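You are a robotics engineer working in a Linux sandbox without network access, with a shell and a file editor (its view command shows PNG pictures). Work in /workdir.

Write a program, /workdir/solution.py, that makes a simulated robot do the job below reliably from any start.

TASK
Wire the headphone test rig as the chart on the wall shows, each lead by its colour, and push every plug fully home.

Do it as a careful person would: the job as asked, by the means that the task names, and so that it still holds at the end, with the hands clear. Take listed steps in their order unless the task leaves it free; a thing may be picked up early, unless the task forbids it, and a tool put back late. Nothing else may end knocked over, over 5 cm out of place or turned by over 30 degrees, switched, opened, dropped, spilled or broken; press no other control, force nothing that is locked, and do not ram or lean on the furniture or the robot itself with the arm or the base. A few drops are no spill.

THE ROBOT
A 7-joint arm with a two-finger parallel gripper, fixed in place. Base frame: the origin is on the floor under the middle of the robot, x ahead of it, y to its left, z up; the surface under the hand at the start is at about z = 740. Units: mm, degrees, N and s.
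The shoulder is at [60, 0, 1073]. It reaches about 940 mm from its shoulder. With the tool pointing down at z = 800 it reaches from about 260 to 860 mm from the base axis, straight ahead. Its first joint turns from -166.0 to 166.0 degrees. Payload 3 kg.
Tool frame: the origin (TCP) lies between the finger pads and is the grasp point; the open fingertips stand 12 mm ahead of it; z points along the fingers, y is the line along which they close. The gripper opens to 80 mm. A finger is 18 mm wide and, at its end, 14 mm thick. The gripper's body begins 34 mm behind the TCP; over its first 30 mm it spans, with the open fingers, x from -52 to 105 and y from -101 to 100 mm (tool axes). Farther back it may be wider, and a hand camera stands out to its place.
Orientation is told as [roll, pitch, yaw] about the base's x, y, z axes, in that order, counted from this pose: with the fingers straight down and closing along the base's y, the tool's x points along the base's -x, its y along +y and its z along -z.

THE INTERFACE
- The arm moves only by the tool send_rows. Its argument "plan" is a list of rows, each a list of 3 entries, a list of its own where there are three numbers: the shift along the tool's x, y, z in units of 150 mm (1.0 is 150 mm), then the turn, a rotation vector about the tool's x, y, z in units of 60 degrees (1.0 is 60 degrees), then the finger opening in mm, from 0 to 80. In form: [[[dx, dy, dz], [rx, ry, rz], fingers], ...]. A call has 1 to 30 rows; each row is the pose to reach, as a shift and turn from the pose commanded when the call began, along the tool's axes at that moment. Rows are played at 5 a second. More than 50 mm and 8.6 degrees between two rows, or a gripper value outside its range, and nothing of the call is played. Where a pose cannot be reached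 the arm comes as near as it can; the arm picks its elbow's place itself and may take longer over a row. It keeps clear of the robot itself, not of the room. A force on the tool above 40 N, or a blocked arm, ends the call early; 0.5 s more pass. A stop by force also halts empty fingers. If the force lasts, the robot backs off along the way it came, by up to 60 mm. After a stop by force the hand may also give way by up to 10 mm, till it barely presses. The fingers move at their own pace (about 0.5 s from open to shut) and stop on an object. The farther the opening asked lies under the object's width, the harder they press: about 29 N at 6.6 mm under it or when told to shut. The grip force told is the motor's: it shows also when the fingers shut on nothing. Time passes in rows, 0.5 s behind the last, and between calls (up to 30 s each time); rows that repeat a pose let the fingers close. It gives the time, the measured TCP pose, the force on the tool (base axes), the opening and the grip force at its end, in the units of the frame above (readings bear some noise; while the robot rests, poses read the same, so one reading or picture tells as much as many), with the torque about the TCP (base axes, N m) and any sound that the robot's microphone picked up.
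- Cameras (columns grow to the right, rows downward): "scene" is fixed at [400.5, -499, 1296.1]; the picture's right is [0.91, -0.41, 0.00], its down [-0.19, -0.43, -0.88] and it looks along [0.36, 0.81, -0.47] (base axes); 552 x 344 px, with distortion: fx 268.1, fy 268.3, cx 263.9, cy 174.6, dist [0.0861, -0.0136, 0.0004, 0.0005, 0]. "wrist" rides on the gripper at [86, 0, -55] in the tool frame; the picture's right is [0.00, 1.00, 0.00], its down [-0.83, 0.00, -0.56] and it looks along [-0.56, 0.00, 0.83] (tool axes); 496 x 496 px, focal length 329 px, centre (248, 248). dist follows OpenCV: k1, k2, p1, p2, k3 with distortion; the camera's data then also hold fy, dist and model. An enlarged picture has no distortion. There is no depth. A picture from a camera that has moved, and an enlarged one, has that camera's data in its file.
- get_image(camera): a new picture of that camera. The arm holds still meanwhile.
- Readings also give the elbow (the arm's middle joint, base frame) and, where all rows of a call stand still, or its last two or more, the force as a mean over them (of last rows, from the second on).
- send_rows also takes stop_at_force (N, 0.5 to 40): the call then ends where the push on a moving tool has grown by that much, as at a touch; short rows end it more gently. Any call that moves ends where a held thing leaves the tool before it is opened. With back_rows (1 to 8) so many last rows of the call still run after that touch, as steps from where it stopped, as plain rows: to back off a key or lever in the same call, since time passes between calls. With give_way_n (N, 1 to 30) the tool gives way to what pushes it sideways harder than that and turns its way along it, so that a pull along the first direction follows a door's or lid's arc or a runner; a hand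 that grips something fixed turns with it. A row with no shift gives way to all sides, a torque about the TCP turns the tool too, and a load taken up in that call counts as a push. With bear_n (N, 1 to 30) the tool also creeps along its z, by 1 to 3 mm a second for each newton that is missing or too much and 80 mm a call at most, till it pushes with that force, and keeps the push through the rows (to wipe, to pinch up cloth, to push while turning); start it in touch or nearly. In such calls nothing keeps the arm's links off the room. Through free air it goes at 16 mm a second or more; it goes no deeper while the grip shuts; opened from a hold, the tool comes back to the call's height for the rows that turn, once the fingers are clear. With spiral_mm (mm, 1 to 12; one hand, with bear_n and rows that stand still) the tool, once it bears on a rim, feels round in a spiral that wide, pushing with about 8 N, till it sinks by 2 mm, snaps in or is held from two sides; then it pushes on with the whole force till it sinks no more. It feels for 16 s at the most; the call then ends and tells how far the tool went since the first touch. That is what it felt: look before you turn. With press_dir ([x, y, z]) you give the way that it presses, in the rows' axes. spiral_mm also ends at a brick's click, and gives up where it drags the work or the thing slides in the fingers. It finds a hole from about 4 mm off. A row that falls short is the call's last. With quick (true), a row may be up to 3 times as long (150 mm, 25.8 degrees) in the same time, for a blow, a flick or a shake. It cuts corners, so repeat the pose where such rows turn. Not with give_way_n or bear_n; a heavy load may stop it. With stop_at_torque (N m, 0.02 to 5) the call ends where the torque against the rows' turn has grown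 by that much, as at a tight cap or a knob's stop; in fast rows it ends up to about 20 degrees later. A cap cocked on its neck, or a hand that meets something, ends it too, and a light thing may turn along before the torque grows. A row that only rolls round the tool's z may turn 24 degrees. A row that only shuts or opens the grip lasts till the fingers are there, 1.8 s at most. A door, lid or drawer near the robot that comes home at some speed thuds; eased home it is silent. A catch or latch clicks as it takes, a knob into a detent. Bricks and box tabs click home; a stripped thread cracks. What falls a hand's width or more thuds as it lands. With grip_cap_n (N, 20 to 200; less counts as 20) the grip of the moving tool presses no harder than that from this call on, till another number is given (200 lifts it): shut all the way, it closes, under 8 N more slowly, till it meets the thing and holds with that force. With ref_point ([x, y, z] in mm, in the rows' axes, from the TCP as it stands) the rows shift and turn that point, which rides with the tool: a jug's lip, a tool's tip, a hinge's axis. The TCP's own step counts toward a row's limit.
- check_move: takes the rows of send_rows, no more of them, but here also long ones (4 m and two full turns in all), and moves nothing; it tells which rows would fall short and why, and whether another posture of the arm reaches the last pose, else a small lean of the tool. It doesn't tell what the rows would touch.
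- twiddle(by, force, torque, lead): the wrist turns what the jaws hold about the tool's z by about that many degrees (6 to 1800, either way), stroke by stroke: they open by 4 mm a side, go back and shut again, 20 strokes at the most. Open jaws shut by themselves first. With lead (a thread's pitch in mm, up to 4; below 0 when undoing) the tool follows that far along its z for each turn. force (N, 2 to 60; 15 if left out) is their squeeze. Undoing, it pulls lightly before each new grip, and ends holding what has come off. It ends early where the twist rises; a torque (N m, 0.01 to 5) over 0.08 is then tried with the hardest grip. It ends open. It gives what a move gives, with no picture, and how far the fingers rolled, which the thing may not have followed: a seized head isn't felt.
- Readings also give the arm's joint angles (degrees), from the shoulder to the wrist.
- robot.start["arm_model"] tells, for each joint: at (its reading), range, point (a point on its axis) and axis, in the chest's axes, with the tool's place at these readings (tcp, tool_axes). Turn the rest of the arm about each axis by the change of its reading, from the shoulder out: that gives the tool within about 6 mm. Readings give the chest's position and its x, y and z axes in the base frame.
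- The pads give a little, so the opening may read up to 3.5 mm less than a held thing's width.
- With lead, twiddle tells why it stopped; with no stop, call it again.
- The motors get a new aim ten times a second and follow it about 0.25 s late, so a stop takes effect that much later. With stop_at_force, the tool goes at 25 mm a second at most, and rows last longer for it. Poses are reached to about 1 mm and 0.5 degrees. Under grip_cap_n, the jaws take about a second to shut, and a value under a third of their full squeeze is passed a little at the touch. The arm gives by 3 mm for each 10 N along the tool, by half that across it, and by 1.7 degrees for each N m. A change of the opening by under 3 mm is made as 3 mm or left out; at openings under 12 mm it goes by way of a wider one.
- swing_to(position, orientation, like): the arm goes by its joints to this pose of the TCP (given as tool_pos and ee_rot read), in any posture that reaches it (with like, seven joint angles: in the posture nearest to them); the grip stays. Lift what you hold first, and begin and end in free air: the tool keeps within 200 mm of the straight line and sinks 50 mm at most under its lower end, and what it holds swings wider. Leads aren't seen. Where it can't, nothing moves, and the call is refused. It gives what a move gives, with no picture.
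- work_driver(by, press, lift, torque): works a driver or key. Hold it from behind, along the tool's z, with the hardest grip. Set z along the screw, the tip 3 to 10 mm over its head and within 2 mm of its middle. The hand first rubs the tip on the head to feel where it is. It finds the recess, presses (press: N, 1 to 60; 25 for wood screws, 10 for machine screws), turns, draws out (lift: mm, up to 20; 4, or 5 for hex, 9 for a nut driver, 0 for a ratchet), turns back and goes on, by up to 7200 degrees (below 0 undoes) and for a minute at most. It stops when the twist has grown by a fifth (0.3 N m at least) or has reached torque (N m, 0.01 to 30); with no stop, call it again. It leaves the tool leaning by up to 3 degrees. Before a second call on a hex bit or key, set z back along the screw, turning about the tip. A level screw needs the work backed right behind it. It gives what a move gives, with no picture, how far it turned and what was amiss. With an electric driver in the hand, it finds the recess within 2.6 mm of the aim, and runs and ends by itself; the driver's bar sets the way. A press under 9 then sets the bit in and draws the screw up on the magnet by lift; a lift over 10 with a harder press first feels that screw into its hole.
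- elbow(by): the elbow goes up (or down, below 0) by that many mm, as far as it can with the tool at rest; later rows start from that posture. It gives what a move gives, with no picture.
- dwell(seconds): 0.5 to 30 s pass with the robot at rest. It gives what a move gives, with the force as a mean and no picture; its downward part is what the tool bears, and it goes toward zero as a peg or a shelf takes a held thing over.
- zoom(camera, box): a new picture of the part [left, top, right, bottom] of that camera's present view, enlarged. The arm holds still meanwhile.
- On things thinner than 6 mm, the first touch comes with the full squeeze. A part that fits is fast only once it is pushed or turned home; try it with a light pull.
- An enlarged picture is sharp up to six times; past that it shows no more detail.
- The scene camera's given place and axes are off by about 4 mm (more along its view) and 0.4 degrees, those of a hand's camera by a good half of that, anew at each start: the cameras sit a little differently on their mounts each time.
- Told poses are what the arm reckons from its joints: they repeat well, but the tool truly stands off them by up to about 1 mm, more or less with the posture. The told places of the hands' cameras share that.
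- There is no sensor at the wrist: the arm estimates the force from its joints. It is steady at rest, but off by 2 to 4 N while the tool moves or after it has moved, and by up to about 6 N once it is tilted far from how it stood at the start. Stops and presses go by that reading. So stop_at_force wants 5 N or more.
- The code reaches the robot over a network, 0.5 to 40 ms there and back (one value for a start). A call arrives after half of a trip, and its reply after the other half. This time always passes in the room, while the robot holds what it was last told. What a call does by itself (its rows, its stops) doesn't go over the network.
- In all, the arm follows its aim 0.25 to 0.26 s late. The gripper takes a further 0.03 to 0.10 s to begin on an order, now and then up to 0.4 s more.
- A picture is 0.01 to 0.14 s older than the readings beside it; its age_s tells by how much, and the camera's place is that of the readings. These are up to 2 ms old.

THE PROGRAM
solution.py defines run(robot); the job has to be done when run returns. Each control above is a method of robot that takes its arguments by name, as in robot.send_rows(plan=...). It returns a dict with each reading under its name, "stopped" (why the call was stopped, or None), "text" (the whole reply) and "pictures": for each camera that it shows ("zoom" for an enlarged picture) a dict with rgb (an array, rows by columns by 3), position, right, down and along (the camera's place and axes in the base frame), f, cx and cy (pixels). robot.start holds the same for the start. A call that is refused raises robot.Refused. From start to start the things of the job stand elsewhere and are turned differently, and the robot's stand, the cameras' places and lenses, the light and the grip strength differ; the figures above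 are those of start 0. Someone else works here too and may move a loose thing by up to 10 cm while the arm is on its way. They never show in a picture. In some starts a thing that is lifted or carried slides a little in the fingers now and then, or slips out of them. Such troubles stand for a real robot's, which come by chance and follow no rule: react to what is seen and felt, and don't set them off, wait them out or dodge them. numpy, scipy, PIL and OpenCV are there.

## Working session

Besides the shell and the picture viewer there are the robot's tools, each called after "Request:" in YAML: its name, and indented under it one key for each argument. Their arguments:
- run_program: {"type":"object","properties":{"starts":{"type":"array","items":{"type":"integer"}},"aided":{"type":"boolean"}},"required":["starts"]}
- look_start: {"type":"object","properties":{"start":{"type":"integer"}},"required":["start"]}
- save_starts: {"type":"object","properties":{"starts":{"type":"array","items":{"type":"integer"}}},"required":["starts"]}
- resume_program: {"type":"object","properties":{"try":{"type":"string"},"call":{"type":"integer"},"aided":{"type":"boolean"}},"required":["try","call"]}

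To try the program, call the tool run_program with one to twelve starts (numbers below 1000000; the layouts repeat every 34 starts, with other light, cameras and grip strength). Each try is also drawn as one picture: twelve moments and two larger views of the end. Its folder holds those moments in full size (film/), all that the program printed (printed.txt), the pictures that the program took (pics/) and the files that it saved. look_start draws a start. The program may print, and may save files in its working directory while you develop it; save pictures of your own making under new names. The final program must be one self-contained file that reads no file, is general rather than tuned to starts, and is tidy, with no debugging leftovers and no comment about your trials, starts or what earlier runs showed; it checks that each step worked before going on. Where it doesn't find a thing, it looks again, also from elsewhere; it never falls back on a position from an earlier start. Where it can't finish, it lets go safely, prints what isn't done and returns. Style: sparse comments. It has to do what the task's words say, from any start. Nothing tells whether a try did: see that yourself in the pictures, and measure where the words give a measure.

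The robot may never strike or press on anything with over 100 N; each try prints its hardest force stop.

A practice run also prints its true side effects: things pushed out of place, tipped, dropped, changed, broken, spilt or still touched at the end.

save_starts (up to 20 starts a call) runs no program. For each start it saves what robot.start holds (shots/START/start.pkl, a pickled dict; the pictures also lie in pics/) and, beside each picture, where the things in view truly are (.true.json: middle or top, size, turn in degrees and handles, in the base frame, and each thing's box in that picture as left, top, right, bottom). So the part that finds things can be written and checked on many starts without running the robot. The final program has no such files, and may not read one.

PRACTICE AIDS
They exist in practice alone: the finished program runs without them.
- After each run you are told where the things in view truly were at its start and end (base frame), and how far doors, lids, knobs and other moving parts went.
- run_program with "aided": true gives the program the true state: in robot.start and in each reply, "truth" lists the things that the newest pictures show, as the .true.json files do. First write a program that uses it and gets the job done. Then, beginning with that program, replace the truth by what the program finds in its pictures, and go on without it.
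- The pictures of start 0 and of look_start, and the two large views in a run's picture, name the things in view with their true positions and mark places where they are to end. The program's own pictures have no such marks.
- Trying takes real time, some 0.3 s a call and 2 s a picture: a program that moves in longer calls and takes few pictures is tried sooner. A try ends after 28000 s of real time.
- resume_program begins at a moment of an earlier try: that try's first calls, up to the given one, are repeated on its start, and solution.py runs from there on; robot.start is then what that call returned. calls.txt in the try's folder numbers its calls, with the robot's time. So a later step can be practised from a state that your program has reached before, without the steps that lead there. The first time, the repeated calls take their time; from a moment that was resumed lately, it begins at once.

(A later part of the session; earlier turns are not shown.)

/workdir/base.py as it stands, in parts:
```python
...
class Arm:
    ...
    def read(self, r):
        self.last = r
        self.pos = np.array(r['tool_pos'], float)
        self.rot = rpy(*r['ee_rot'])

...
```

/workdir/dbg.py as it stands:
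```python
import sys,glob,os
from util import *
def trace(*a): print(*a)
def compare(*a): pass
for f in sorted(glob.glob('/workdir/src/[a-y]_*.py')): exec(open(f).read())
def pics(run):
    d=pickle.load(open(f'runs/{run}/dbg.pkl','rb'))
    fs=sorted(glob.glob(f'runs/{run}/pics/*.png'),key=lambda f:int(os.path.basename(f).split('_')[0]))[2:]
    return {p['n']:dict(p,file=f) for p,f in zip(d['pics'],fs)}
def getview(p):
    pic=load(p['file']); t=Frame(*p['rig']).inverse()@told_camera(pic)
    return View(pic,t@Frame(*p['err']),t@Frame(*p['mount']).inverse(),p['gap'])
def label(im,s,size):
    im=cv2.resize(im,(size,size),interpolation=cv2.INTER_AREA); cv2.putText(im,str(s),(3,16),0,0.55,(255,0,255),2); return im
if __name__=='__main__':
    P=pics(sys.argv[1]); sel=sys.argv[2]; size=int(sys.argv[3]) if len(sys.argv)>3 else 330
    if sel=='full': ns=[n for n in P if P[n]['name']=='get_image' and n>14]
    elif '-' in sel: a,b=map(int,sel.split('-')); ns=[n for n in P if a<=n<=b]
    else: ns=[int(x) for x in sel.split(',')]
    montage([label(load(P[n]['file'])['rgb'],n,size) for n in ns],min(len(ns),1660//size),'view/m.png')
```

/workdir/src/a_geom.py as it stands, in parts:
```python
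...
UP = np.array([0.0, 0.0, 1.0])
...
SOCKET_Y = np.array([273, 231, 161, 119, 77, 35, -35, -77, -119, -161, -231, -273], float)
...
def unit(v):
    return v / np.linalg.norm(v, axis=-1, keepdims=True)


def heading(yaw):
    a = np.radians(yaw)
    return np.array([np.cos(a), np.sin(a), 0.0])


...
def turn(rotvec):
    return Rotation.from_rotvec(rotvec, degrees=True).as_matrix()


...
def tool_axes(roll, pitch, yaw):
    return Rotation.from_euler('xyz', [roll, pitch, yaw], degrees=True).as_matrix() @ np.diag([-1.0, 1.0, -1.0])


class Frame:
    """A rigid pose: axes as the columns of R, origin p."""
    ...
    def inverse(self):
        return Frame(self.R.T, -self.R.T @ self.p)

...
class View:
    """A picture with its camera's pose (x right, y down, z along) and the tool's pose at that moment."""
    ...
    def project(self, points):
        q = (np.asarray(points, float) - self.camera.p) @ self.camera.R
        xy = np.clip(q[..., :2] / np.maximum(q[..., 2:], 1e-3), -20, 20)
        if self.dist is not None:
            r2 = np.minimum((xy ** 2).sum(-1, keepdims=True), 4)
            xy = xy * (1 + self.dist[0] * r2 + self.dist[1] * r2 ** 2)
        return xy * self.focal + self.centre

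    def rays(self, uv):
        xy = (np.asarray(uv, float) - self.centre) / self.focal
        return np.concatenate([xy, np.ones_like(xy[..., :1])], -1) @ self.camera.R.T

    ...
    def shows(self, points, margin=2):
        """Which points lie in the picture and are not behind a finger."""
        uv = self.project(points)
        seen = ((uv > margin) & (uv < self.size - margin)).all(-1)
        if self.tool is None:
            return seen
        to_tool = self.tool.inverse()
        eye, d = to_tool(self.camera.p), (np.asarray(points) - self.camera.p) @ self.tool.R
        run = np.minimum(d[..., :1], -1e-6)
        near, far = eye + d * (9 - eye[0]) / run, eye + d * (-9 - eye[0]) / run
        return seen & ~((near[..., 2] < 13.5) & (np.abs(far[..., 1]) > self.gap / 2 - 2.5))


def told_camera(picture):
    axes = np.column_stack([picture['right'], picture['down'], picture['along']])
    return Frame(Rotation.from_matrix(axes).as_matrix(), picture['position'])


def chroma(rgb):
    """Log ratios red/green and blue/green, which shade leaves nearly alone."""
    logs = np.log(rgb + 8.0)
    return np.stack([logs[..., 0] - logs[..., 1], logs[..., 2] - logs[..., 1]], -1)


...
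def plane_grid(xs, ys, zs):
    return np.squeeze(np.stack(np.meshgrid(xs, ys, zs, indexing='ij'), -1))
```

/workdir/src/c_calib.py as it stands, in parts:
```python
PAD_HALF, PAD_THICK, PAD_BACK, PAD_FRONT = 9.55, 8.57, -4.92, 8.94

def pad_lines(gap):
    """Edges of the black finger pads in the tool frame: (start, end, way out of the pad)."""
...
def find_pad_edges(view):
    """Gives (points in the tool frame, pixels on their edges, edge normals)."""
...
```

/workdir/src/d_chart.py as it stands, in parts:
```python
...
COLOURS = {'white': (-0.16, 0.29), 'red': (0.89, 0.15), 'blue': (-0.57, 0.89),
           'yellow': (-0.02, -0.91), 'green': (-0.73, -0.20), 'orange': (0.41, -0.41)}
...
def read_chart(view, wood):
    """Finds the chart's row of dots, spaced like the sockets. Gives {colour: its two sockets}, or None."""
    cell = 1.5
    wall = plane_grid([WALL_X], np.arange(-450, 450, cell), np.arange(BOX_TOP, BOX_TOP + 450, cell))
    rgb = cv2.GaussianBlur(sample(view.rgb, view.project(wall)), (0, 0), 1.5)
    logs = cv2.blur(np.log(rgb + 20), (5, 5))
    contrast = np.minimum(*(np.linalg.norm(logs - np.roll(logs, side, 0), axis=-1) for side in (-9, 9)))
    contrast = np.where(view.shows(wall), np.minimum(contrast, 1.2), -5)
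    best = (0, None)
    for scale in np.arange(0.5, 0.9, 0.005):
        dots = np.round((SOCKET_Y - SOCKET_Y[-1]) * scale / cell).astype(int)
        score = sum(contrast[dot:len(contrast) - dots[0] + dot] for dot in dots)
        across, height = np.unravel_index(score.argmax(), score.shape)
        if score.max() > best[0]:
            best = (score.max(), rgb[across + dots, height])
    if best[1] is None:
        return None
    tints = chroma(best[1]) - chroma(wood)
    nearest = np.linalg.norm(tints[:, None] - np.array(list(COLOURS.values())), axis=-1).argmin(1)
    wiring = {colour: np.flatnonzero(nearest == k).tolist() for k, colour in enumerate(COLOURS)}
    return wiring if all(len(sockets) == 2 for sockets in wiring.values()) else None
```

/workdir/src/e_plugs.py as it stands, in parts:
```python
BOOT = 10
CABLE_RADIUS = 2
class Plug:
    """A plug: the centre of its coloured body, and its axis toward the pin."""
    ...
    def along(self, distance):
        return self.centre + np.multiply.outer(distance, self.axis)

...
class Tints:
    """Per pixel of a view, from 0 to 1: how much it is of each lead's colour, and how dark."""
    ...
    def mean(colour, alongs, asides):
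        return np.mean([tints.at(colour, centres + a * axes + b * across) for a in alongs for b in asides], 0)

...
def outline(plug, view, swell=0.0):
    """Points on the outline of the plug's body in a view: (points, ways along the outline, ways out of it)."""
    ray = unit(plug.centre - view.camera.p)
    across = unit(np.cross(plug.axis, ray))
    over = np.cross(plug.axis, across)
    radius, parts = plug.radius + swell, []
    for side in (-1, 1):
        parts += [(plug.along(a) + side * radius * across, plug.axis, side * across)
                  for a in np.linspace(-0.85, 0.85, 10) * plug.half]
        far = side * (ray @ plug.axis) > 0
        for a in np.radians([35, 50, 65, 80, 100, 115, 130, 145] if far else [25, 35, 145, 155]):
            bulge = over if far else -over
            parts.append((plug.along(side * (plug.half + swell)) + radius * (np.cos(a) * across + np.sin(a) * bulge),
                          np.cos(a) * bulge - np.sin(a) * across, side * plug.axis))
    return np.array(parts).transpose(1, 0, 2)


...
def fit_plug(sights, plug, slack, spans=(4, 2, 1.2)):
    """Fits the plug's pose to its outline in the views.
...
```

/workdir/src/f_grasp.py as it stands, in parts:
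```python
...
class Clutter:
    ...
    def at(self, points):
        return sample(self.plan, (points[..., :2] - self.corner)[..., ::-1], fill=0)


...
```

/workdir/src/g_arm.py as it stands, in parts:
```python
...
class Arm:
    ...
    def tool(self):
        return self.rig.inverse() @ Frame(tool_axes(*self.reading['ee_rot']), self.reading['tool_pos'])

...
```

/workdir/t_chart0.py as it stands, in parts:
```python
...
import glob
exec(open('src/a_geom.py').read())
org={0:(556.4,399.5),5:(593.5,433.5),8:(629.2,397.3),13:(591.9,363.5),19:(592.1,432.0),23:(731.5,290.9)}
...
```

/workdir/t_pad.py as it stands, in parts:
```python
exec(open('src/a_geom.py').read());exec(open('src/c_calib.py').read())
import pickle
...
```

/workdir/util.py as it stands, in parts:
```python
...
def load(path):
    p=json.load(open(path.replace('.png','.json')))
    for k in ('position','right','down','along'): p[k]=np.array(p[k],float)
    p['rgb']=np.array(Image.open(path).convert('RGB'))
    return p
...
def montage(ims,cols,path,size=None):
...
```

View /workdir/view/m.png

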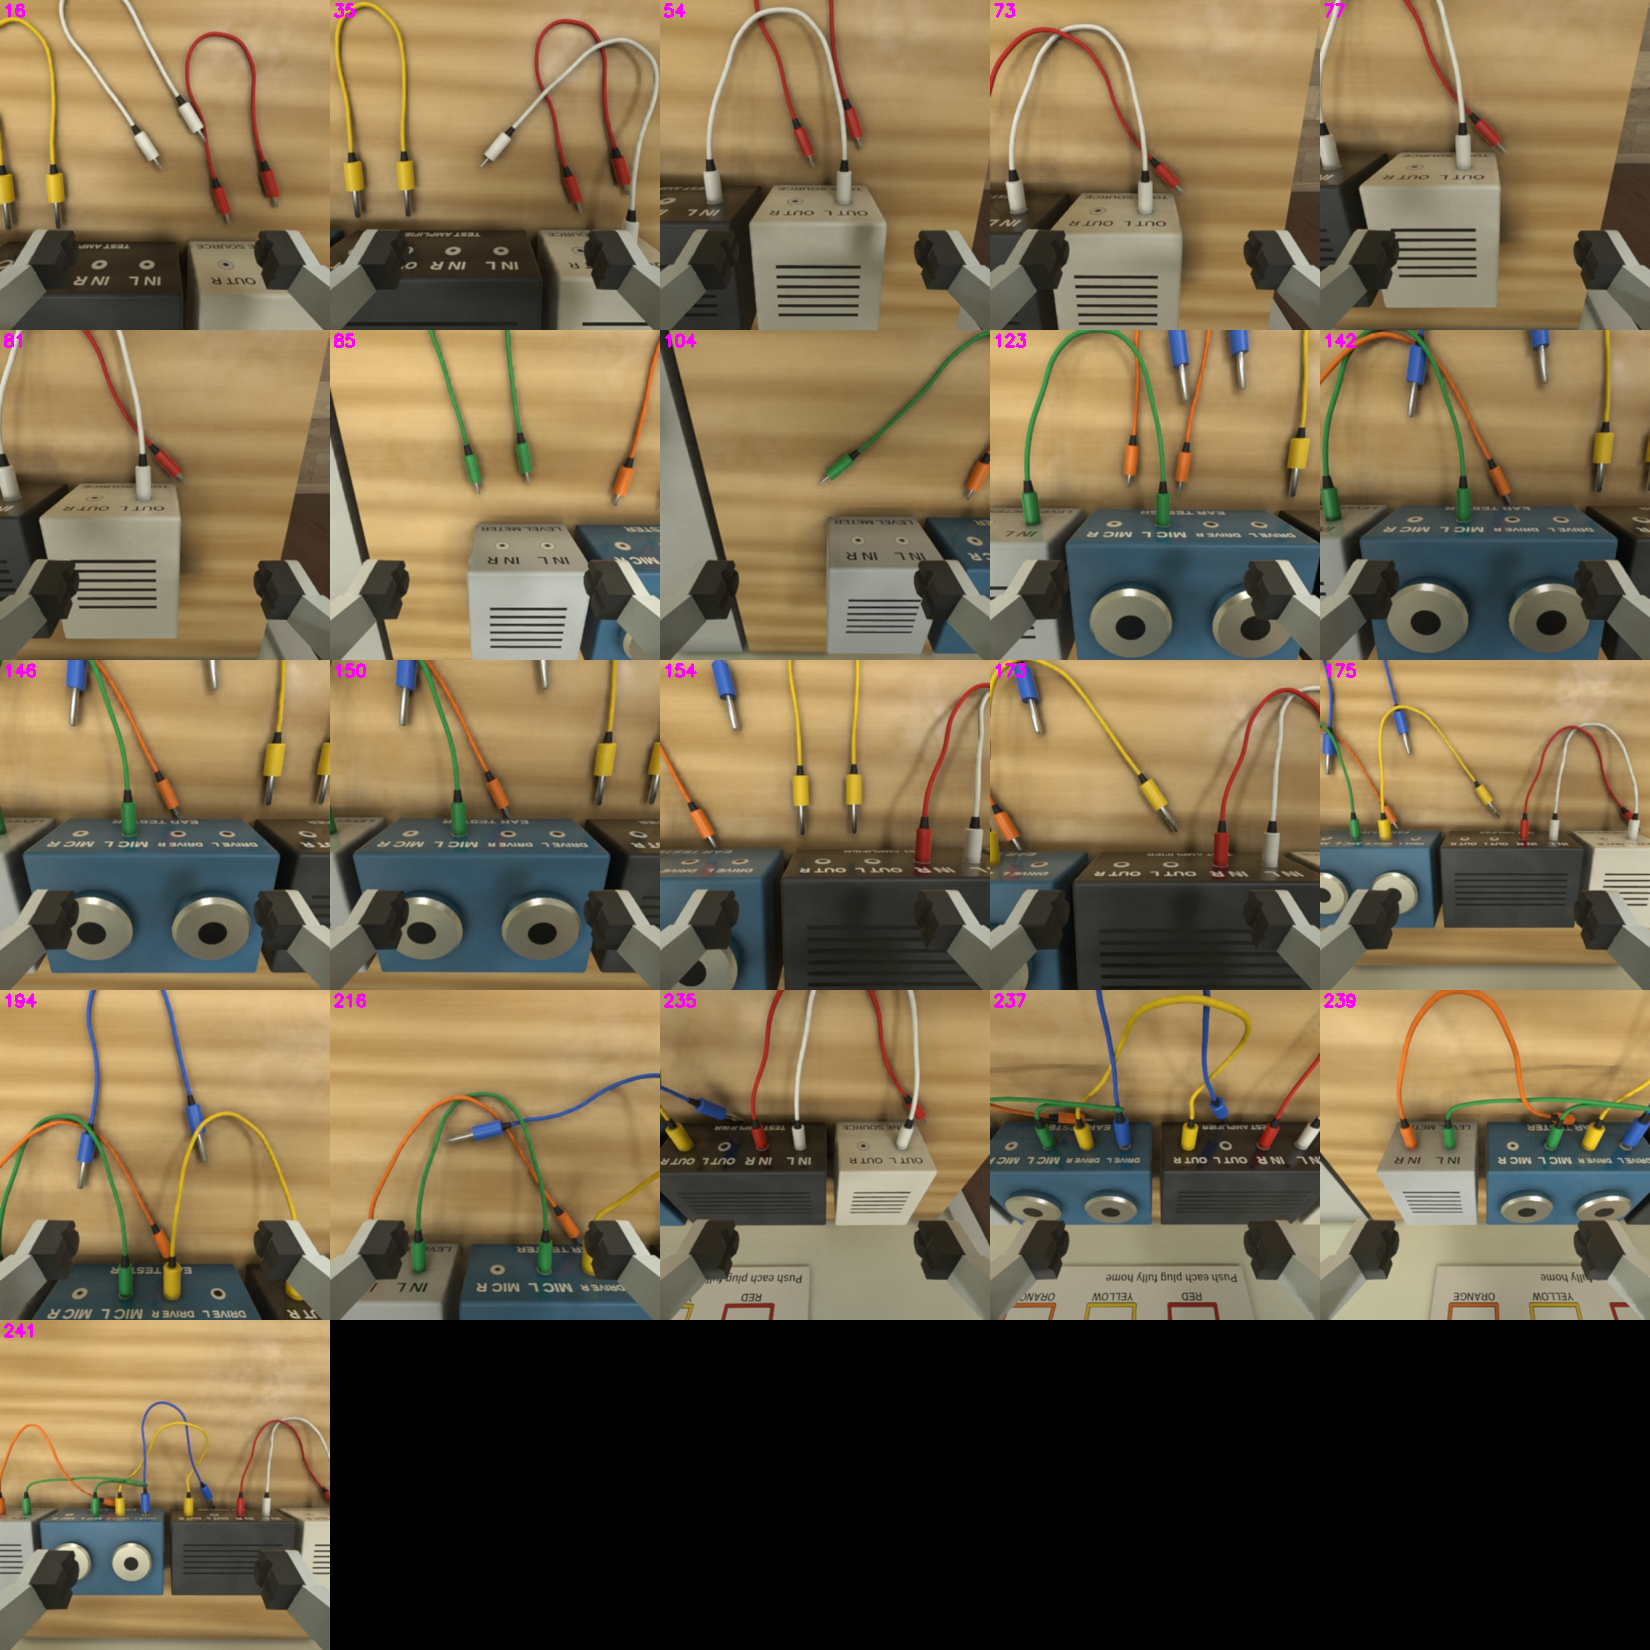

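```bash
cd /workdir && cat runs/010_start0/pics/029_zoom.json; echo; cat runs/010_start0/pics/024_zoom.json; echo; python3 -c "
from PIL import Image
print([Image.open('runs/010_start0/pics/%s_zoom.png'%n).size for n in ('022','029','032','040')])"; grep -E "==|grasp|RESULT|SETBACK|NOTE|spiral" runs/010_start19/log.txt | sed 's/np.float64//; s/stopped in row.*//' | cut -c1-110; python3 dbg.py 010_start19 full 275; cp view/m.png view/m2.png; python3 dbg.py 010_start8 2-8 400
```

```text
{"position": [268.9, 419.0, 796.8], "right": [-0.8034, 0.5954, -0.0053], "down": [0.4383, 0.5974, 0.6716], "along": [0.4029, 0.5372, -0.741], "f": 900.7, "cx": 245.3, "cy": -74.0, "age_s": 0.114}
{"position": [268.6, 417.9, 878.8], "right": [-0.7981, 0.6025, 0.0032], "down": [0.4489, 0.5911, 0.6701], "along": [0.4018, 0.5362, -0.7423], "f": 811.0, "cx": 246.8, "cy": 341.8, "age_s": 0.109}
[(496, 496), (496, 496), (496, 496), (496, 496)]
  26.0 #16 == white 0 [-74. 157. 746.] 3
  29.6 #20 grasp 0.0 ([4, 0, -8, 0, 5], (10.7), 135)
  42.9 #28 spiral [ 2.1 -0.3 -0.2] [ 0.5  0.5 -1. ] heard: snap 
  47.9 #33 RESULT white 0 gap [ 1.  -0.1 -0. ] 0.5035005 heard: snap
  49.9 #35 == white 2 [-67. 111. 746.] -48
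  53.7 #39 grasp 1.4 ([4, 24, -8, 0, 5], (10.7), 160)
  66.7 #47 spiral [ 4.1 -0.1 -1.3] [ 0.2  0.2 -1.5] heard: snap 
  71.8 #52 RESULT white 2 gap [-1.4  0.1 -0. ] 1.0 heard: snap
  74.1 #54 == red 3 [-27. 344. 746.] 23
  74.1 #54 SETBACK red the hand has no room at the plug
  77.2 #58 == red 3 [-27. 344. 746.] 23
  77.2 #58 SETBACK red the hand has no room at the plug
  80.3 #62 == red 3 [-27. 344. 746.] 23
  80.3 #62 SETBACK red the hand has no room at the plug
  83.6 #66 == red 3 [-27. 344. 746.] 23
  83.6 #66 SETBACK red the hand has no room at the plug
  88.4 #70 == yellow 7 [-143.   -5.  747.] 9
  92.1 #74 grasp 0.0 ([4, 0, -8, 0, 5], (8.3), 171)
 106.7 #82 spiral [-18.3   0.3  -3.5] [-1.7  0.6  1.3]  
 111.4 #87 RESULT yellow 7 gap [8.3 0.2 0. ] 0.5 
 113.5 #89 == yellow 5 [-141.   49.  747.] 55
 117.8 #93 grasp 0.4 ([4, 0, -14, 0, 5], (9.2), 184)
 133.0 #101 spiral [ 3.6  0.1 -2.4] [0.1 0.3 0.6] heard: snap 
 138.1 #106 RESULT yellow 5 gap [-0.5  0.1 -0. ] 0.875 heard: snap
 140.1 #108 == blue 4 [-140.  -65.  747.] 21
 143.7 #112 grasp 3.2 ([11, 24, -8, 0, 5], (16.4), 199)
 169.0 #120 spiral [20.4 -4.7 -2.6] [-2.2 -1.6  0. ]  
 174.9 #125 RESULT blue 4 gap [0. 0. 0.] 0.0 
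 177.1 #127 == blue 6 [-106. -102.  747.] -68
 181.5 #131 grasp 3.2 ([4, 24, -14, 0, 5], (9.2), 176)
 196.7 #139 spiral [ 0.7 -0.2 -0.5] [-1.1  0.5  1.7] heard: snap 
 201.6 #144 RESULT blue 6 gap [ 2.5 -0.3  0. ] 0.30972832 heard: snap
 204.3 #146 == green 8 [ -53. -323.  746.] 6
 207.5 #150 grasp 0.4 ([4, 0, -14, 0, 5], (10.2), 94)
 221.4 #158 spiral [0.9 0.1 0.1] [-0.6  0.2  0.6] heard: snap 
 226.3 #163 RESULT green 8 gap [-0.7  0.   0. ] 1.0 heard: snap
 228.8 #165 == green 10 [ -70. -298.  746.] -54
 232.2 #169 grasp 4.1 ([0, 24, -14, 0, 5], (8.1), 113)
 245.3 #177 spiral [ 2.5 -0.2 -0.7] [-1.9 -0.6 -0.4] heard: snap 
 250.2 #182 RESULT green 10 gap [-0.8  0.1  0. ] 1.0 heard: snap
 252.2 #184 == orange 11 [-186. -199.  746.] 20
 255.7 #188 grasp 0.0 ([4, 0, -8, 0, 5], (10.7), 81)
 269.2 #196 spiral [ 0.8  0.  -0.2] [ 0.8 -0.1 -0.2] heard: snap 
 274.1 #201 RESULT orange 11 gap [-0.7  0.4 -0. ] 1.0 heard: snap
 276.2 #203 == orange 9 [-188. -140.  746.] 90
 281.2 #207 grasp 0.4 ([4, 0, -14, 0, 5], (10.2), 143)
 295.9 #215 spiral [ 4.  -0.1 -1.4] [-1.4 -1.  -0.9] heard: snap 
 300.6 #220 RESULT orange 9 gap [-1.   0.2  0. ] 1.0 heard: snap
```

View /workdir/view/m2.png

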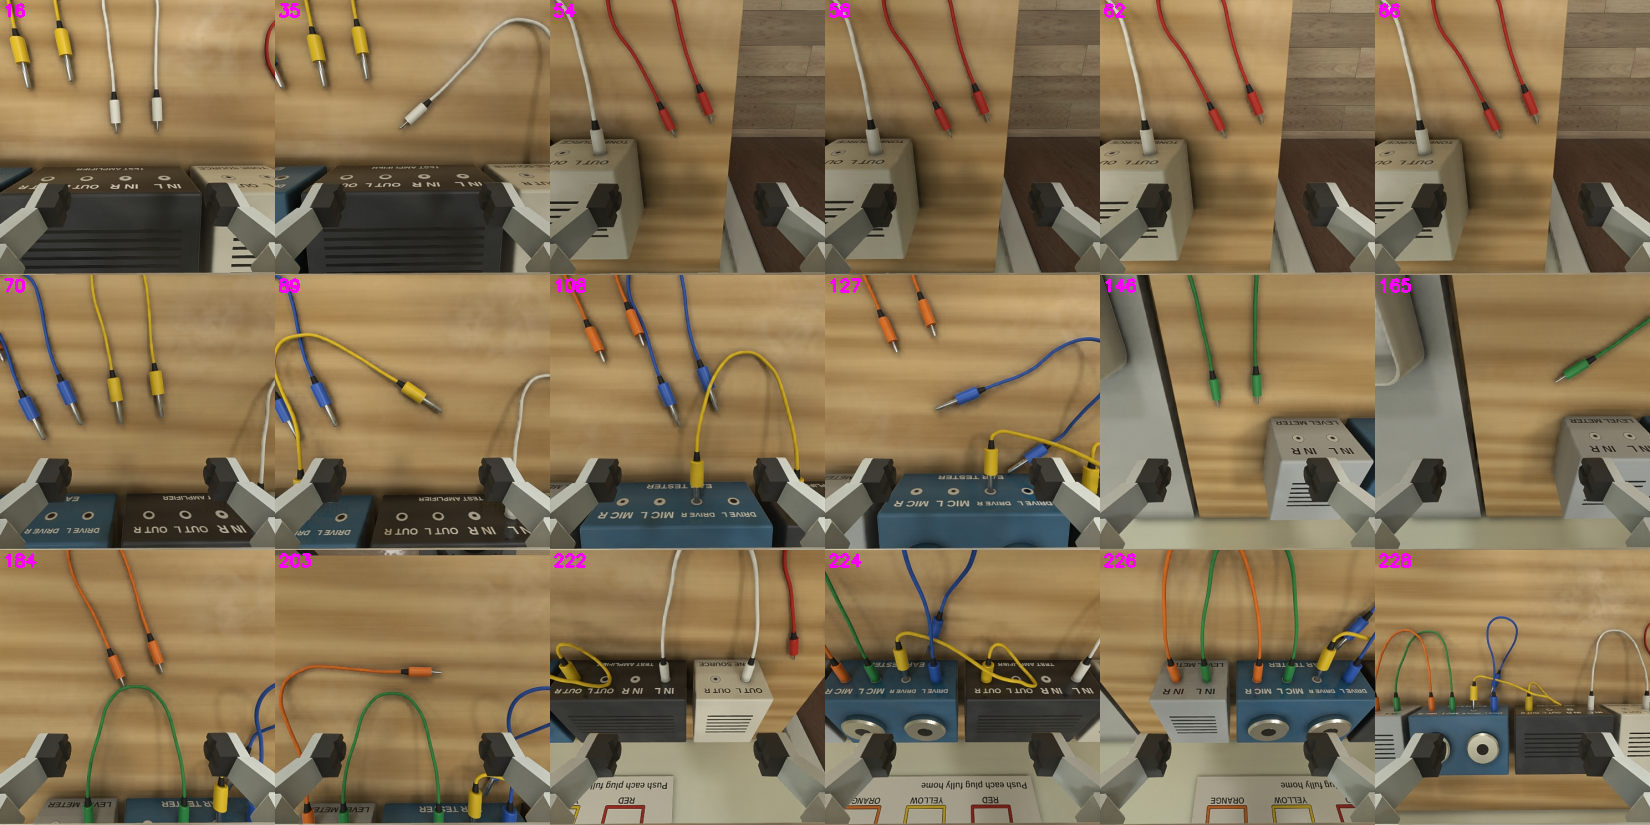

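View /workdir/view/m.png

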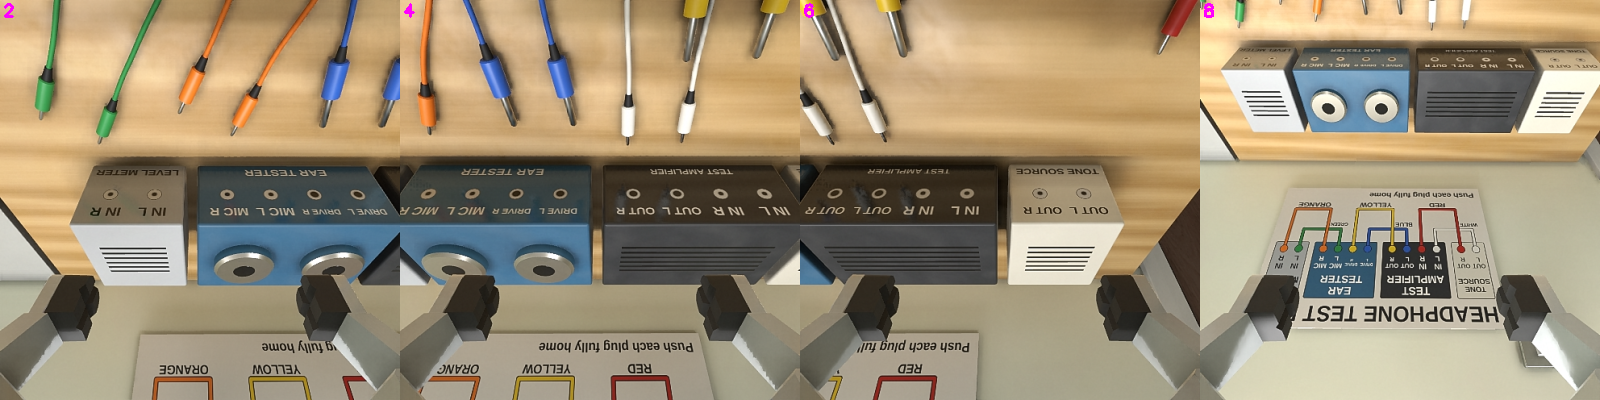

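```bash
cd /workdir && cat > t1.py <<'E'
from dbg import *
P=pics('010_start0')
for n in (26,45,64,83,102,121): 
    v=getview(P[n]); print(n,v.tool.p.round(1),Rotation.from_matrix(v.tool.R@np.diag([-1,1,-1.])).as_euler('xyz',degrees=True).round(2), v.centre, v.focal)
print(P[26]['mount'],P[26]['err'])
P=pics('010_start8'); v=getview(P[8]); wood=P[8]['wood']
import inspect
src=open('src/d_chart.py').read().replace("best = (score.max(), rgb[across + dots, height])","best = (score.max(), rgb[across + dots, height], scale, wall[across,height])").replace("    nearest =","    print(best[0],best[2:],tints.round(2))\n    nearest =")
exec(src); print(wood,read_chart(v,wood))
E
python3 t1.py
```

```text
26 [-46.4 273.8 793.7] [ 0.05 -8.09  0.09] [ 246.7 -112.8] [862.5 862.5]
45 [-44.2 161.9 795.1] [-0.1  -2.39  0.16] [ 246.7 -112.8] [862.5 862.5]
64 [-61.3 -76.4 791.7] [  0.1  -15.91   0.1 ] [ 245.4 -113.4] [867.1 867.1]
83 [-61.3  36.3 792.2] [  0.2  -14.96  -0.1 ] [ 245.4 -105.5] [867.1 867.1]
102 [-45.  120.7 792.4] [ 0.14 -8.09 -0.09] [ 245.4 -112.3] [858. 858.]
121 [-45.7 232.2 793.2] [-0.34 -7.91  0.38] [ 246.7 -112.8] [862.5 862.5]
(array([[-3.77141428e-04, -8.27203398e-01, -5.61902480e-01],
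       [ 9.99999638e-01, -7.40202982e-04,  4.18501678e-04],
       [-7.62107901e-04, -5.61902119e-01,  8.27203378e-01]]), array([ 87.6,   0.8, -54.9])) (array([[ 9.99965085e-01,  8.34214000e-03,  4.87896575e-04],
       [-8.34348692e-03,  9.99961196e-01,  2.82705976e-03],
       [-4.64293914e-04, -2.83103181e-03,  9.99995885e-01]]), array([-1.69245737,  2.88767698,  1.56687498]))
10.738745 (np.float64(0.6700000000000002), array([ 260. , -271.5,  993.5])) [[ 0.95  0.12]
 [-0.15  0.24]
 [ 0.99  0.14]
 [-0.66  0.91]
 [-0.02 -0.98]
 [-0.24  0.31]
 [-0.02 -1.02]
 [-0.99 -0.28]
 [ 0.44 -0.59]
 [-0.16  0.24]
 [ 0.44 -0.59]
 [-0.14  0.22]]
[206.54102 171.07129 121.89258] None
```

```bash
cd /workdir && cat > t1.py <<'E'
from dbg import *
M=[]
for s in range(24):
    st=pickle.load(open(f'shots/{s}/start.pkl','rb'))
    m=Frame(tool_axes(*st['ee_rot']),st['tool_pos']).inverse()@told_camera(st['pictures']['wrist'])
    M.append([*m.p,*m.R[:,2],st['pictures']['wrist']['f']])
M=np.array(M); print(M.mean(0).round(3),M.std(0).round(3))
for run,ns in (('010_start19',(35,54,184,203,226,228)),('010_start5',(194,))):
  P=pics(run)
  for n in ns:
    rig=Frame(*P[n]['rig'])
    for t in P[n]['truth']:
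        if 'lead' in t['name'] and t['top_z']>760: print(n,t['name'],rig.inverse()(t['centre']).round(),rig.inverse()(t['corners']).round().astype(int).tolist(),t['top_z'])
P=pics('010_start5')
a,b=getview(P[194]),getview(P[216])
def tri2(obs):
    A=np.zeros((3,3));bb=np.zeros(3)
    for v,uv in obs:
        d=unit(v.rays(np.array(uv,float)));M=np.eye(3)-np.outer(d,d);A+=M;bb+=M@v.camera.p
    return np.linalg.solve(A,bb)
P=pics('010_start19')
S=[Tints(getview(P[n]),P[n]['wood']) for n in (222,224,226,228,203,184)]
g=plane_grid(np.arange(-220,0,1.5),np.arange(-320,320,1.5),np.arange(740,830,1.5))
ims=[]
for c,use in (('white',(0,1,3)),('green',(3,4,5)),('orange',(1,2,3))):
    vs=[np.where(S[k].view.shows(g),S[k].at(c,g),1) for k in use]; kn=sum(S[k].view.shows(g).astype(int) for k in use)>=2
    m=(np.min(vs,0)>0.5)&kn; q=g[m]
    print(c,[(x,int(np.median(q[np.abs(q[:,0]-x)<5][:,2]))) for x in range(-50,-170,-15) if (np.abs(q[:,0]-x)<5).any()])
E
python3 t1.py
```

```text
[ 85.12   -0.37  -54.856  -0.562   0.      0.827 328.7  ] [1.072e+00 1.221e+00 1.580e-01 0.000e+00 1.000e-03 0.000e+00 0.000e+00]
35 white lead [-120.  226.  755.] [[-172, 220, 742], [-81, 129, 746], [-35, 274, 785], [-158, 264, 751]] 785.0
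54 white lead [-105.  219.  766.] [[-152, 242, 751], [-153, 195, 748], [-35, 163, 784], [-35, 274, 785]] 785.0
184 white lead [-105.  219.  766.] [[-152, 242, 751], [-153, 195, 748], [-35, 163, 784], [-35, 274, 785]] 785.0
184 blue lead [-120.  -20.  783.] [[-172, -31, 799], [-35, -34, 785], [-35, -34, 785], [-157, 10, 802]] 806.0
184 yellow lead [-41.  29. 794.] [[-63, -71, 778], [-55, -74, 780], [-13, 93, 800], [-15, 94, 809]] 823.0
184 green lead [-105. -173.  768.] [[-152, -150, 753], [-153, -197, 751], [-34, -230, 785], [-34, -118, 785]] 785.0
203 white lead [-105.  219.  766.] [[-152, 242, 751], [-153, 195, 748], [-35, 163, 784], [-35, 274, 785]] 785.0
203 blue lead [-120.  -20.  783.] [[-172, -31, 799], [-35, -34, 785], [-35, -34, 785], [-157, 10, 802]] 806.0
203 yellow lead [-41.  29. 794.] [[-63, -71, 778], [-55, -74, 780], [-13, 93, 800], [-15, 94, 809]] 823.0
203 green lead [-105. -173.  767.] [[-152, -151, 752], [-153, -197, 750], [-34, -230, 785], [-34, -118, 785]] 785.0
203 orange lead [-147. -263.  756.] [[-193, -275, 742], [-151, -312, 753], [-34, -272, 785], [-187, -161, 746]] 785.0
226 white lead [-105.  219.  766.] [[-152, 242, 751], [-153, 195, 748], [-35, 163, 784], [-35, 274, 785]] 785.0
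226 blue lead [-120.  -20.  783.] [[-172, -31, 799], [-35, -34, 785], [-35, -34, 785], [-157, 10, 802]] 806.0
226 yellow lead [-41.  29. 794.] [[-63, -71, 778], [-55, -74, 780], [-13, 93, 800], [-15, 94, 809]] 823.0
226 green lead [-104. -174.  766.] [[-148, -147, 752], [-149, -200, 750], [-34, -230, 785], [-34, -118, 785]] 785.0
226 orange lead [-105. -216.  768.] [[-144, -188, 755], [-150, -243, 754], [-34, -272, 785], [-35, -160, 785]] 785.0
228 white lead [-105.  219.  766.] [[-152, 242, 751], [-153, 195, 748], [-35, 163, 784], [-35, 274, 785]] 785.0
228 blue lead [-120.  -20.  783.] [[-172, -31, 799], [-35, -34, 785], [-35, -34, 785], [-157, 10, 802]] 806.0
228 yellow lead [-41.  29. 794.] [[-63, -71, 778], [-55, -74, 780], [-13, 93, 800], [-15, 94, 809]] 823.0
228 green lead [-104. -174.  766.] [[-148, -147, 752], [-149, -200, 750], [-34, -230, 785], [-34, -118, 785]] 785.0
228 orange lead [-105. -216.  768.] [[-144, -188, 755], [-150, -243, 754], [-34, -272, 785], [-35, -160, 785]] 785.0
194 white lead [-107.  218.  765.] [[-150, 244, 749], [-150, 190, 745], [-37, 162, 785], [-38, 274, 785]] 785.0
194 red lead [-103.  192.  756.] [[-142, 219, 743], [-144, 163, 756], [-38, 120, 785], [-39, 280, 746]] 785.0
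194 yellow lead [-107.  -21.  768.] [[-149, 4, 751], [-153, -48, 756], [-37, -76, 785], [-37, 36, 785]] 785.0
194 green lead [-107. -178.  765.] [[-153, -159, 752], [-151, -209, 747], [-37, -230, 785], [-37, -118, 784]] 785.0
194 orange lead [-107. -187.  756.] [[-142, -149, 742], [-138, -218, 756], [-37, -272, 785], [-48, -94, 746]] 785.0
white [(-50, 803), (-65, 780), (-80, 776), (-95, 771), (-110, 767), (-125, 762), (-140, 761), (-155, 819)]
green [(-50, 785), (-65, 782), (-80, 777), (-95, 773), (-110, 768), (-125, 762), (-140, 756), (-155, 752)]
orange [(-50, 785), (-65, 782), (-80, 777), (-95, 774), (-110, 770), (-125, 764), (-140, 761), (-155, 821)]
```

```bash
cd /workdir && cat > t_pad2.py <<'E'
from dbg import *
import dbg
obs=[]
for s in range(24):
    st=pickle.load(open(f'shots/{s}/start.pkl','rb'))
    m=Frame(tool_axes(*st['ee_rot']),st['tool_pos']).inverse()@told_camera(st['pictures']['wrist'])
    a=np.arcsin(0.5623)
    m=Frame(np.array([[0,1,0],[-np.cos(a),0,-np.sin(a)],[-np.sin(a),0,np.cos(a)]]).T,(86,0,-54.86))
    v=View(st['pictures']['wrist'],m,Frame(),80.0)
    pts,uv,n=find_pad_edges(v)
    L=pad_lines(80.0); mid=(L[:,0]+L[:,1])/2
    idx=[int(np.linalg.norm(mid-p,axis=1).argmin()) for p in pts]
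    obs.append((v,m,idx,uv,n))
def res(x):
    dbg.PAD_HALF,dbg.PAD_THICK,dbg.PAD_BACK,dbg.PAD_FRONT=x[:4]
    L=dbg.pad_lines(80.0); mid=(L[:,0]+L[:,1])/2; out=[]
    for k,(v,m,idx,uv,n) in enumerate(obs):
        e=x[4+6*k:10+6*k]; v.camera=m@Frame(turn(e[3:]),e[:3])
        out+=[((v.project(mid[idx])-uv)*n).sum(1)/0.3,e/[2,2,3,.3,.3,.3]]
    return np.concatenate(out)
r=least_squares(res,np.r_[9.55,8.57,-4.92,8.94,np.zeros(144)],loss='soft_l1')
E=r.x[4:].reshape(-1,6); print(r.x[:4].round(2),E.mean(0).round(2),E.std(0).round(2),r.fun.std())
E
python3 t_pad2.py
```

```text
[ 9.66  8.93 -4.99  8.87] [ 0.02  0.05  0.19 -0.    0.01  0.01] [1.08 1.22 3.02 0.12 0.12 0.15] 0.6806996798751922
```

```bash
cd /workdir && python3 - <<'E'
import re
def sub(f,a,b):
    s=open(f).read(); assert a in s,(f,a); open(f,'w').write(s.replace(a,b))
sub('src/c_calib.py','9.55, 8.57, -4.92, 8.94','9.66, 8.93, -4.99, 8.87')
s=open('src/d_chart.py').read()
i=s.index("    contrast = np.where(view.shows")
s=s[:i]+'''    contrast = np.where(view.shows(wall), np.minimum(contrast, 1.2), -20)
    tints = chroma(rgb) - chroma(wood)
    nearest = np.linalg.norm(tints[..., None, :] - np.array(list(COLOURS.values())), axis=-1).argmin(-1)
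    layers = np.dstack([contrast] + [nearest == k for k in range(len(COLOURS))])
    best, wiring = 5, None
    for scale in np.arange(0.5, 0.9, 0.01):
        dots = np.round((SOCKET_Y - SOCKET_Y[-1]) * scale / cell).astype(int)
        sums = sum(layers[dot:len(layers) - dots[0] + dot] for dot in dots)
        score = sums[..., 0] * (sums[..., 1:] == 2).all(-1)
        if score.max() > best:
            best, (across, height) = score.max(), np.unravel_index(score.argmax(), score.shape)
            row = nearest[across + dots, height]
            wiring = {colour: np.flatnonzero(row == k).tolist() for k, colour in enumerate(COLOURS)}
    return wiring
'''
s=s.replace("Finds the chart's row of dots, spaced like the sockets.","Finds the chart's row of dots, spaced like the sockets and two of a colour.")
open('src/d_chart.py','w').write(s)
sub('src/a_geom.py',"self.gap / 2 - 2.5","0.47 * self.gap")
sub('src/e_plugs.py',"""        far = side * (ray @ plug.axis) > 0
        for a in np.radians([35, 50, 65, 80, 100, 115, 130, 145] if far else [25, 35, 145, 155]):
            bulge = over if far else -over
            parts.append((plug.along(side * (plug.half + swell)) + radius * (np.cos(a) * across + np.sin(a) * bulge),
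                          np.cos(a) * bulge - np.sin(a) * across, side * plug.axis))
""","""    bulge = over * np.sign(ray @ plug.axis)
    for a in np.radians(np.arange(30, 151, 15)):
        parts.append((plug.along(plug.half + swell) + radius * (np.cos(a) * across + np.sin(a) * bulge),
                      np.cos(a) * bulge - np.sin(a) * across, plug.axis))
    parts += [(plug.along(-plug.half - BOOT) + CABLE_RADIUS * over + b * across, across, plug.axis)
              for b in np.linspace(-0.8, 0.8, 5)]
""")
sub('src/e_plugs.py',"Points on the outline of the plug's body in a view: (points, ways along the outline, ways out of it).","The body's sides and front, and where the cable enters the boot: (points, ways along, ways out of the colour).")
E
cat > t1.py <<'E'
from dbg import *
import dbg
dbg.trace=lambda *a: None
for s in (0,5,8,19):
    P=pics(f'010_start{s}'); print(read_chart(getview(P[8]),P[8]['wood']))
import re
for s in (0,5,19):
    P=pics(f'010_start{s}'); colour=None
    for l in open(f'runs/010_start{s}/log.txt'):
        m=re.search(r'== (\w+)',l)
        if m: colour=m[1]
        m=re.search(r'#(\d+) (stereo|carried fit) \[(.*?)\] yaw (\S+) tilt (\S+)(.*)',l)
        if not m: continue
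        n=int(m[1]); c=np.array(m[3].split(),float); p=Plug(colour,colour in('blue','yellow'),c,heading(float(m[4])))
        T=lambda n:Tints(getview(P[n]),P[n]['wood'])
        f=lambda r:'z %.1f tilt %5.1f q %.2f'%(r[0].centre[2],np.degrees(np.arcsin(r[0].axis[2])),r[1])
        if m[2]=='stereo': print('\n',s,n,colour[:3],f(fit_plug([T(n-2),T(n)],p,[3,3,3,8,8])),m[6].split('true')[-1],end=' || ')
        else: print(f(fit_plug([T(n)],p,[4,1,4,1,15])),m[6].split('true')[-1],end='')
E
python3 t1.py
```

```text
{'white': [0, 2], 'red': [1, 3], 'blue': [4, 6], 'yellow': [5, 7], 'green': [8, 10], 'orange': [9, 11]}
{'white': [0, 2], 'red': [1, 3], 'blue': [4, 6], 'yellow': [5, 7], 'green': [8, 10], 'orange': [9, 11]}
{'white': [0, 2], 'red': [1, 3], 'blue': [4, 6], 'yellow': [5, 7], 'green': [8, 10], 'orange': [9, 11]}
{'white': [0, 2], 'red': [1, 3], 'blue': [4, 6], 'yellow': [5, 7], 'green': [8, 10], 'orange': [9, 11]}

 0 20 whi z 743.1 tilt   1.6 q 0.94  z 746.0 tilt -0 || z 784.8 tilt   2.7 q 0.68  z 785.0 tilt 1
 0 39 whi z 747.2 tilt   1.7 q 0.85  z 746.0 tilt -0 || z 783.3 tilt   4.5 q 0.61  z 785.0 tilt 1
 0 58 yel z 747.9 tilt  -4.8 q 1.00  z 747.0 tilt -0 || z 786.3 tilt  -3.1 q 0.62  z 784.7 tilt 8
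 0 77 yel z 747.5 tilt  -4.2 q 1.00  z 748.0 tilt -0 || z 785.4 tilt   4.7 q 0.76  z 783.9 tilt 7
 0 96 red z 745.5 tilt   0.9 q 1.00  z 746.0 tilt -0 || z 783.8 tilt   2.5 q 0.74  z 785.0 tilt 1
 0 115 red z 747.3 tilt   0.6 q 1.00  z 746.0 tilt -0 || z 784.7 tilt   1.1 q 0.73  z 785.0 tilt 1
 0 134 blu z 746.5 tilt  -2.9 q 0.65  z 747.0 tilt -0 || z 787.9 tilt  -1.8 q 0.91  z 785.8 tilt 1
 5 20 whi z 745.2 tilt   1.2 q 0.97  z 746.0 tilt -0 || z 780.7 tilt   3.1 q 0.54  z 783.0 tilt -0
 5 39 whi z 746.3 tilt   0.0 q 0.97  z 746.0 tilt -0 || z 784.1 tilt   1.2 q 0.66  z 785.0 tilt -0
 5 58 red z 745.1 tilt   0.7 q 1.00  z 746.0 tilt -0 || z 784.3 tilt   0.6 q 0.97  z 785.0 tilt -1
 5 89 gre z 746.0 tilt   0.2 q 1.00  z 746.0 tilt -0 || z 784.6 tilt   1.9 q 0.97  z 784.9 tilt 2
 5 108 gre z 745.5 tilt   0.3 q 1.00  z 746.0 tilt -0 || z 784.7 tilt   0.7 q 0.97  z 785.0 tilt 1
 5 127 ora z 744.9 tilt  -0.3 q 1.00  || z 783.3 tilt   3.7 q 0.65 
 5 158 yel z 747.1 tilt  -4.1 q 1.00  z 747.0 tilt -0 || z 786.8 tilt  -2.3 q 0.93  z 786.0 tilt -0
 5 179 yel z 746.6 tilt  -3.7 q 1.00  z 748.0 tilt -0 || z 786.1 tilt  -0.2 q 0.82  z 785.8 tilt 1
 5 198 blu z 747.0 tilt  -4.8 q 0.85  z 748.0 tilt -0 || z 785.1 tilt   1.4 q 0.73  z 784.9 tilt 7
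 5 220 blu z 747.0 tilt  -4.6 q 1.00  z 748.0 tilt -0 || z 786.1 tilt  -0.7 q 0.61  z 784.3 tilt -2
 19 20 whi z 747.0 tilt  -0.2 q 0.97  z 746.0 tilt -0 || z 783.6 tilt   2.0 q 0.67  z 785.0 tilt -0
 19 39 whi z 746.4 tilt   0.1 q 0.97  z 746.0 tilt -0 || z 783.4 tilt   5.0 q 0.64  z 785.9 tilt 2
 19 74 yel z 748.0 tilt  -4.7 q 1.00  z 747.0 tilt -0 || z 785.6 tilt   4.8 q 0.82  z 784.9 tilt 7
 19 93 yel z 746.4 tilt  -4.1 q 1.00  z 748.0 tilt -0 || z 786.1 tilt  -0.7 q 0.94  z 786.0 tilt -0
 19 112 blu z 747.6 tilt  -5.2 q 0.82  z 747.0 tilt -0 || z 787.5 tilt  -1.5 q 0.82  z 785.6 tilt 9
 19 131 blu z 747.7 tilt  -5.5 q 1.00  z 748.0 tilt -0 || z 787.8 tilt  -2.8 q 0.84  z 785.0 tilt -0
 19 150 gre z 746.5 tilt  -0.0 q 1.00  z 746.0 tilt -0 || z 784.5 tilt  -0.1 q 0.97  z 785.0 tilt -0
 19 169 gre z 747.1 tilt  -0.7 q 1.00  z 746.0 tilt -0 || z 784.8 tilt   0.2 q 0.97  z 785.0 tilt -0
 19 188 ora z 745.1 tilt   0.7 q 1.00  || z 783.9 tilt   2.0 q 0.91 
 19 207 ora z 745.8 tilt  -0.3 q 1.00  || z 784.1 tilt   2.5 q 0.94 
```

```bash
cd /workdir && cat > t2.py <<'E'
from dbg import *
import dbg
dbg.trace=lambda *a: None
def overlay(v,p,k=1):
    im=cv2.resize(v.rgb.astype(np.uint8),None,fx=k,fy=k,interpolation=cv2.INTER_CUBIC); im=(255*(im/255.)**0.7).astype(np.uint8)
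    w=unit(np.cross(UP,p.axis)); u=np.cross(p.axis,w); a=np.linspace(0,2*np.pi,24)
    for d,r in ((p.half,p.radius),(-p.half,p.radius),(-p.half-10,2),(p.half+p.pin,3.2 if p.wide else 1.75)):
        for q in v.project(p.along(d)+r*(np.outer(np.cos(a),w)+np.outer(np.sin(a),u))): cv2.circle(im,tuple((q*k).astype(int)),1,(255,0,255),-1)
    return im
if __name__=='__main__':
  ims=[]
  for run,n,c,cen,yaw in (('010_start19',74,'yellow',(-143,-5,747),9),('010_start19',72,'yellow',(-143,-5,747),9),('010_start19',131,'blue',(-106,-102,747),-68)):
    P=pics(run); v=getview(P[n]); p=fit_plug([Tints(v,P[n]['wood'])],Plug(c,True,cen,heading(yaw)),[3,3,.01,8,.01])[0]
    ims.append(overlay(v,p,2)[200:850,240:760])
  montage(ims,3,'view/m.png')
  print([t['size'] for t in P[74]['truth'] if 'plug' in t['name']])
E
python3 t2.py
```

```text
[[12.0, 12.0, 52.0], [12.0, 12.0, 52.0], [12.0, 12.0, 52.0], [12.0, 12.0, 52.0], [14.0, 14.0, 68.0], [14.0, 14.0, 68.0], [14.0, 14.0, 68.0], [14.0, 14.0, 68.0], [12.0, 12.0, 52.0], [12.0, 12.0, 52.0]]
```

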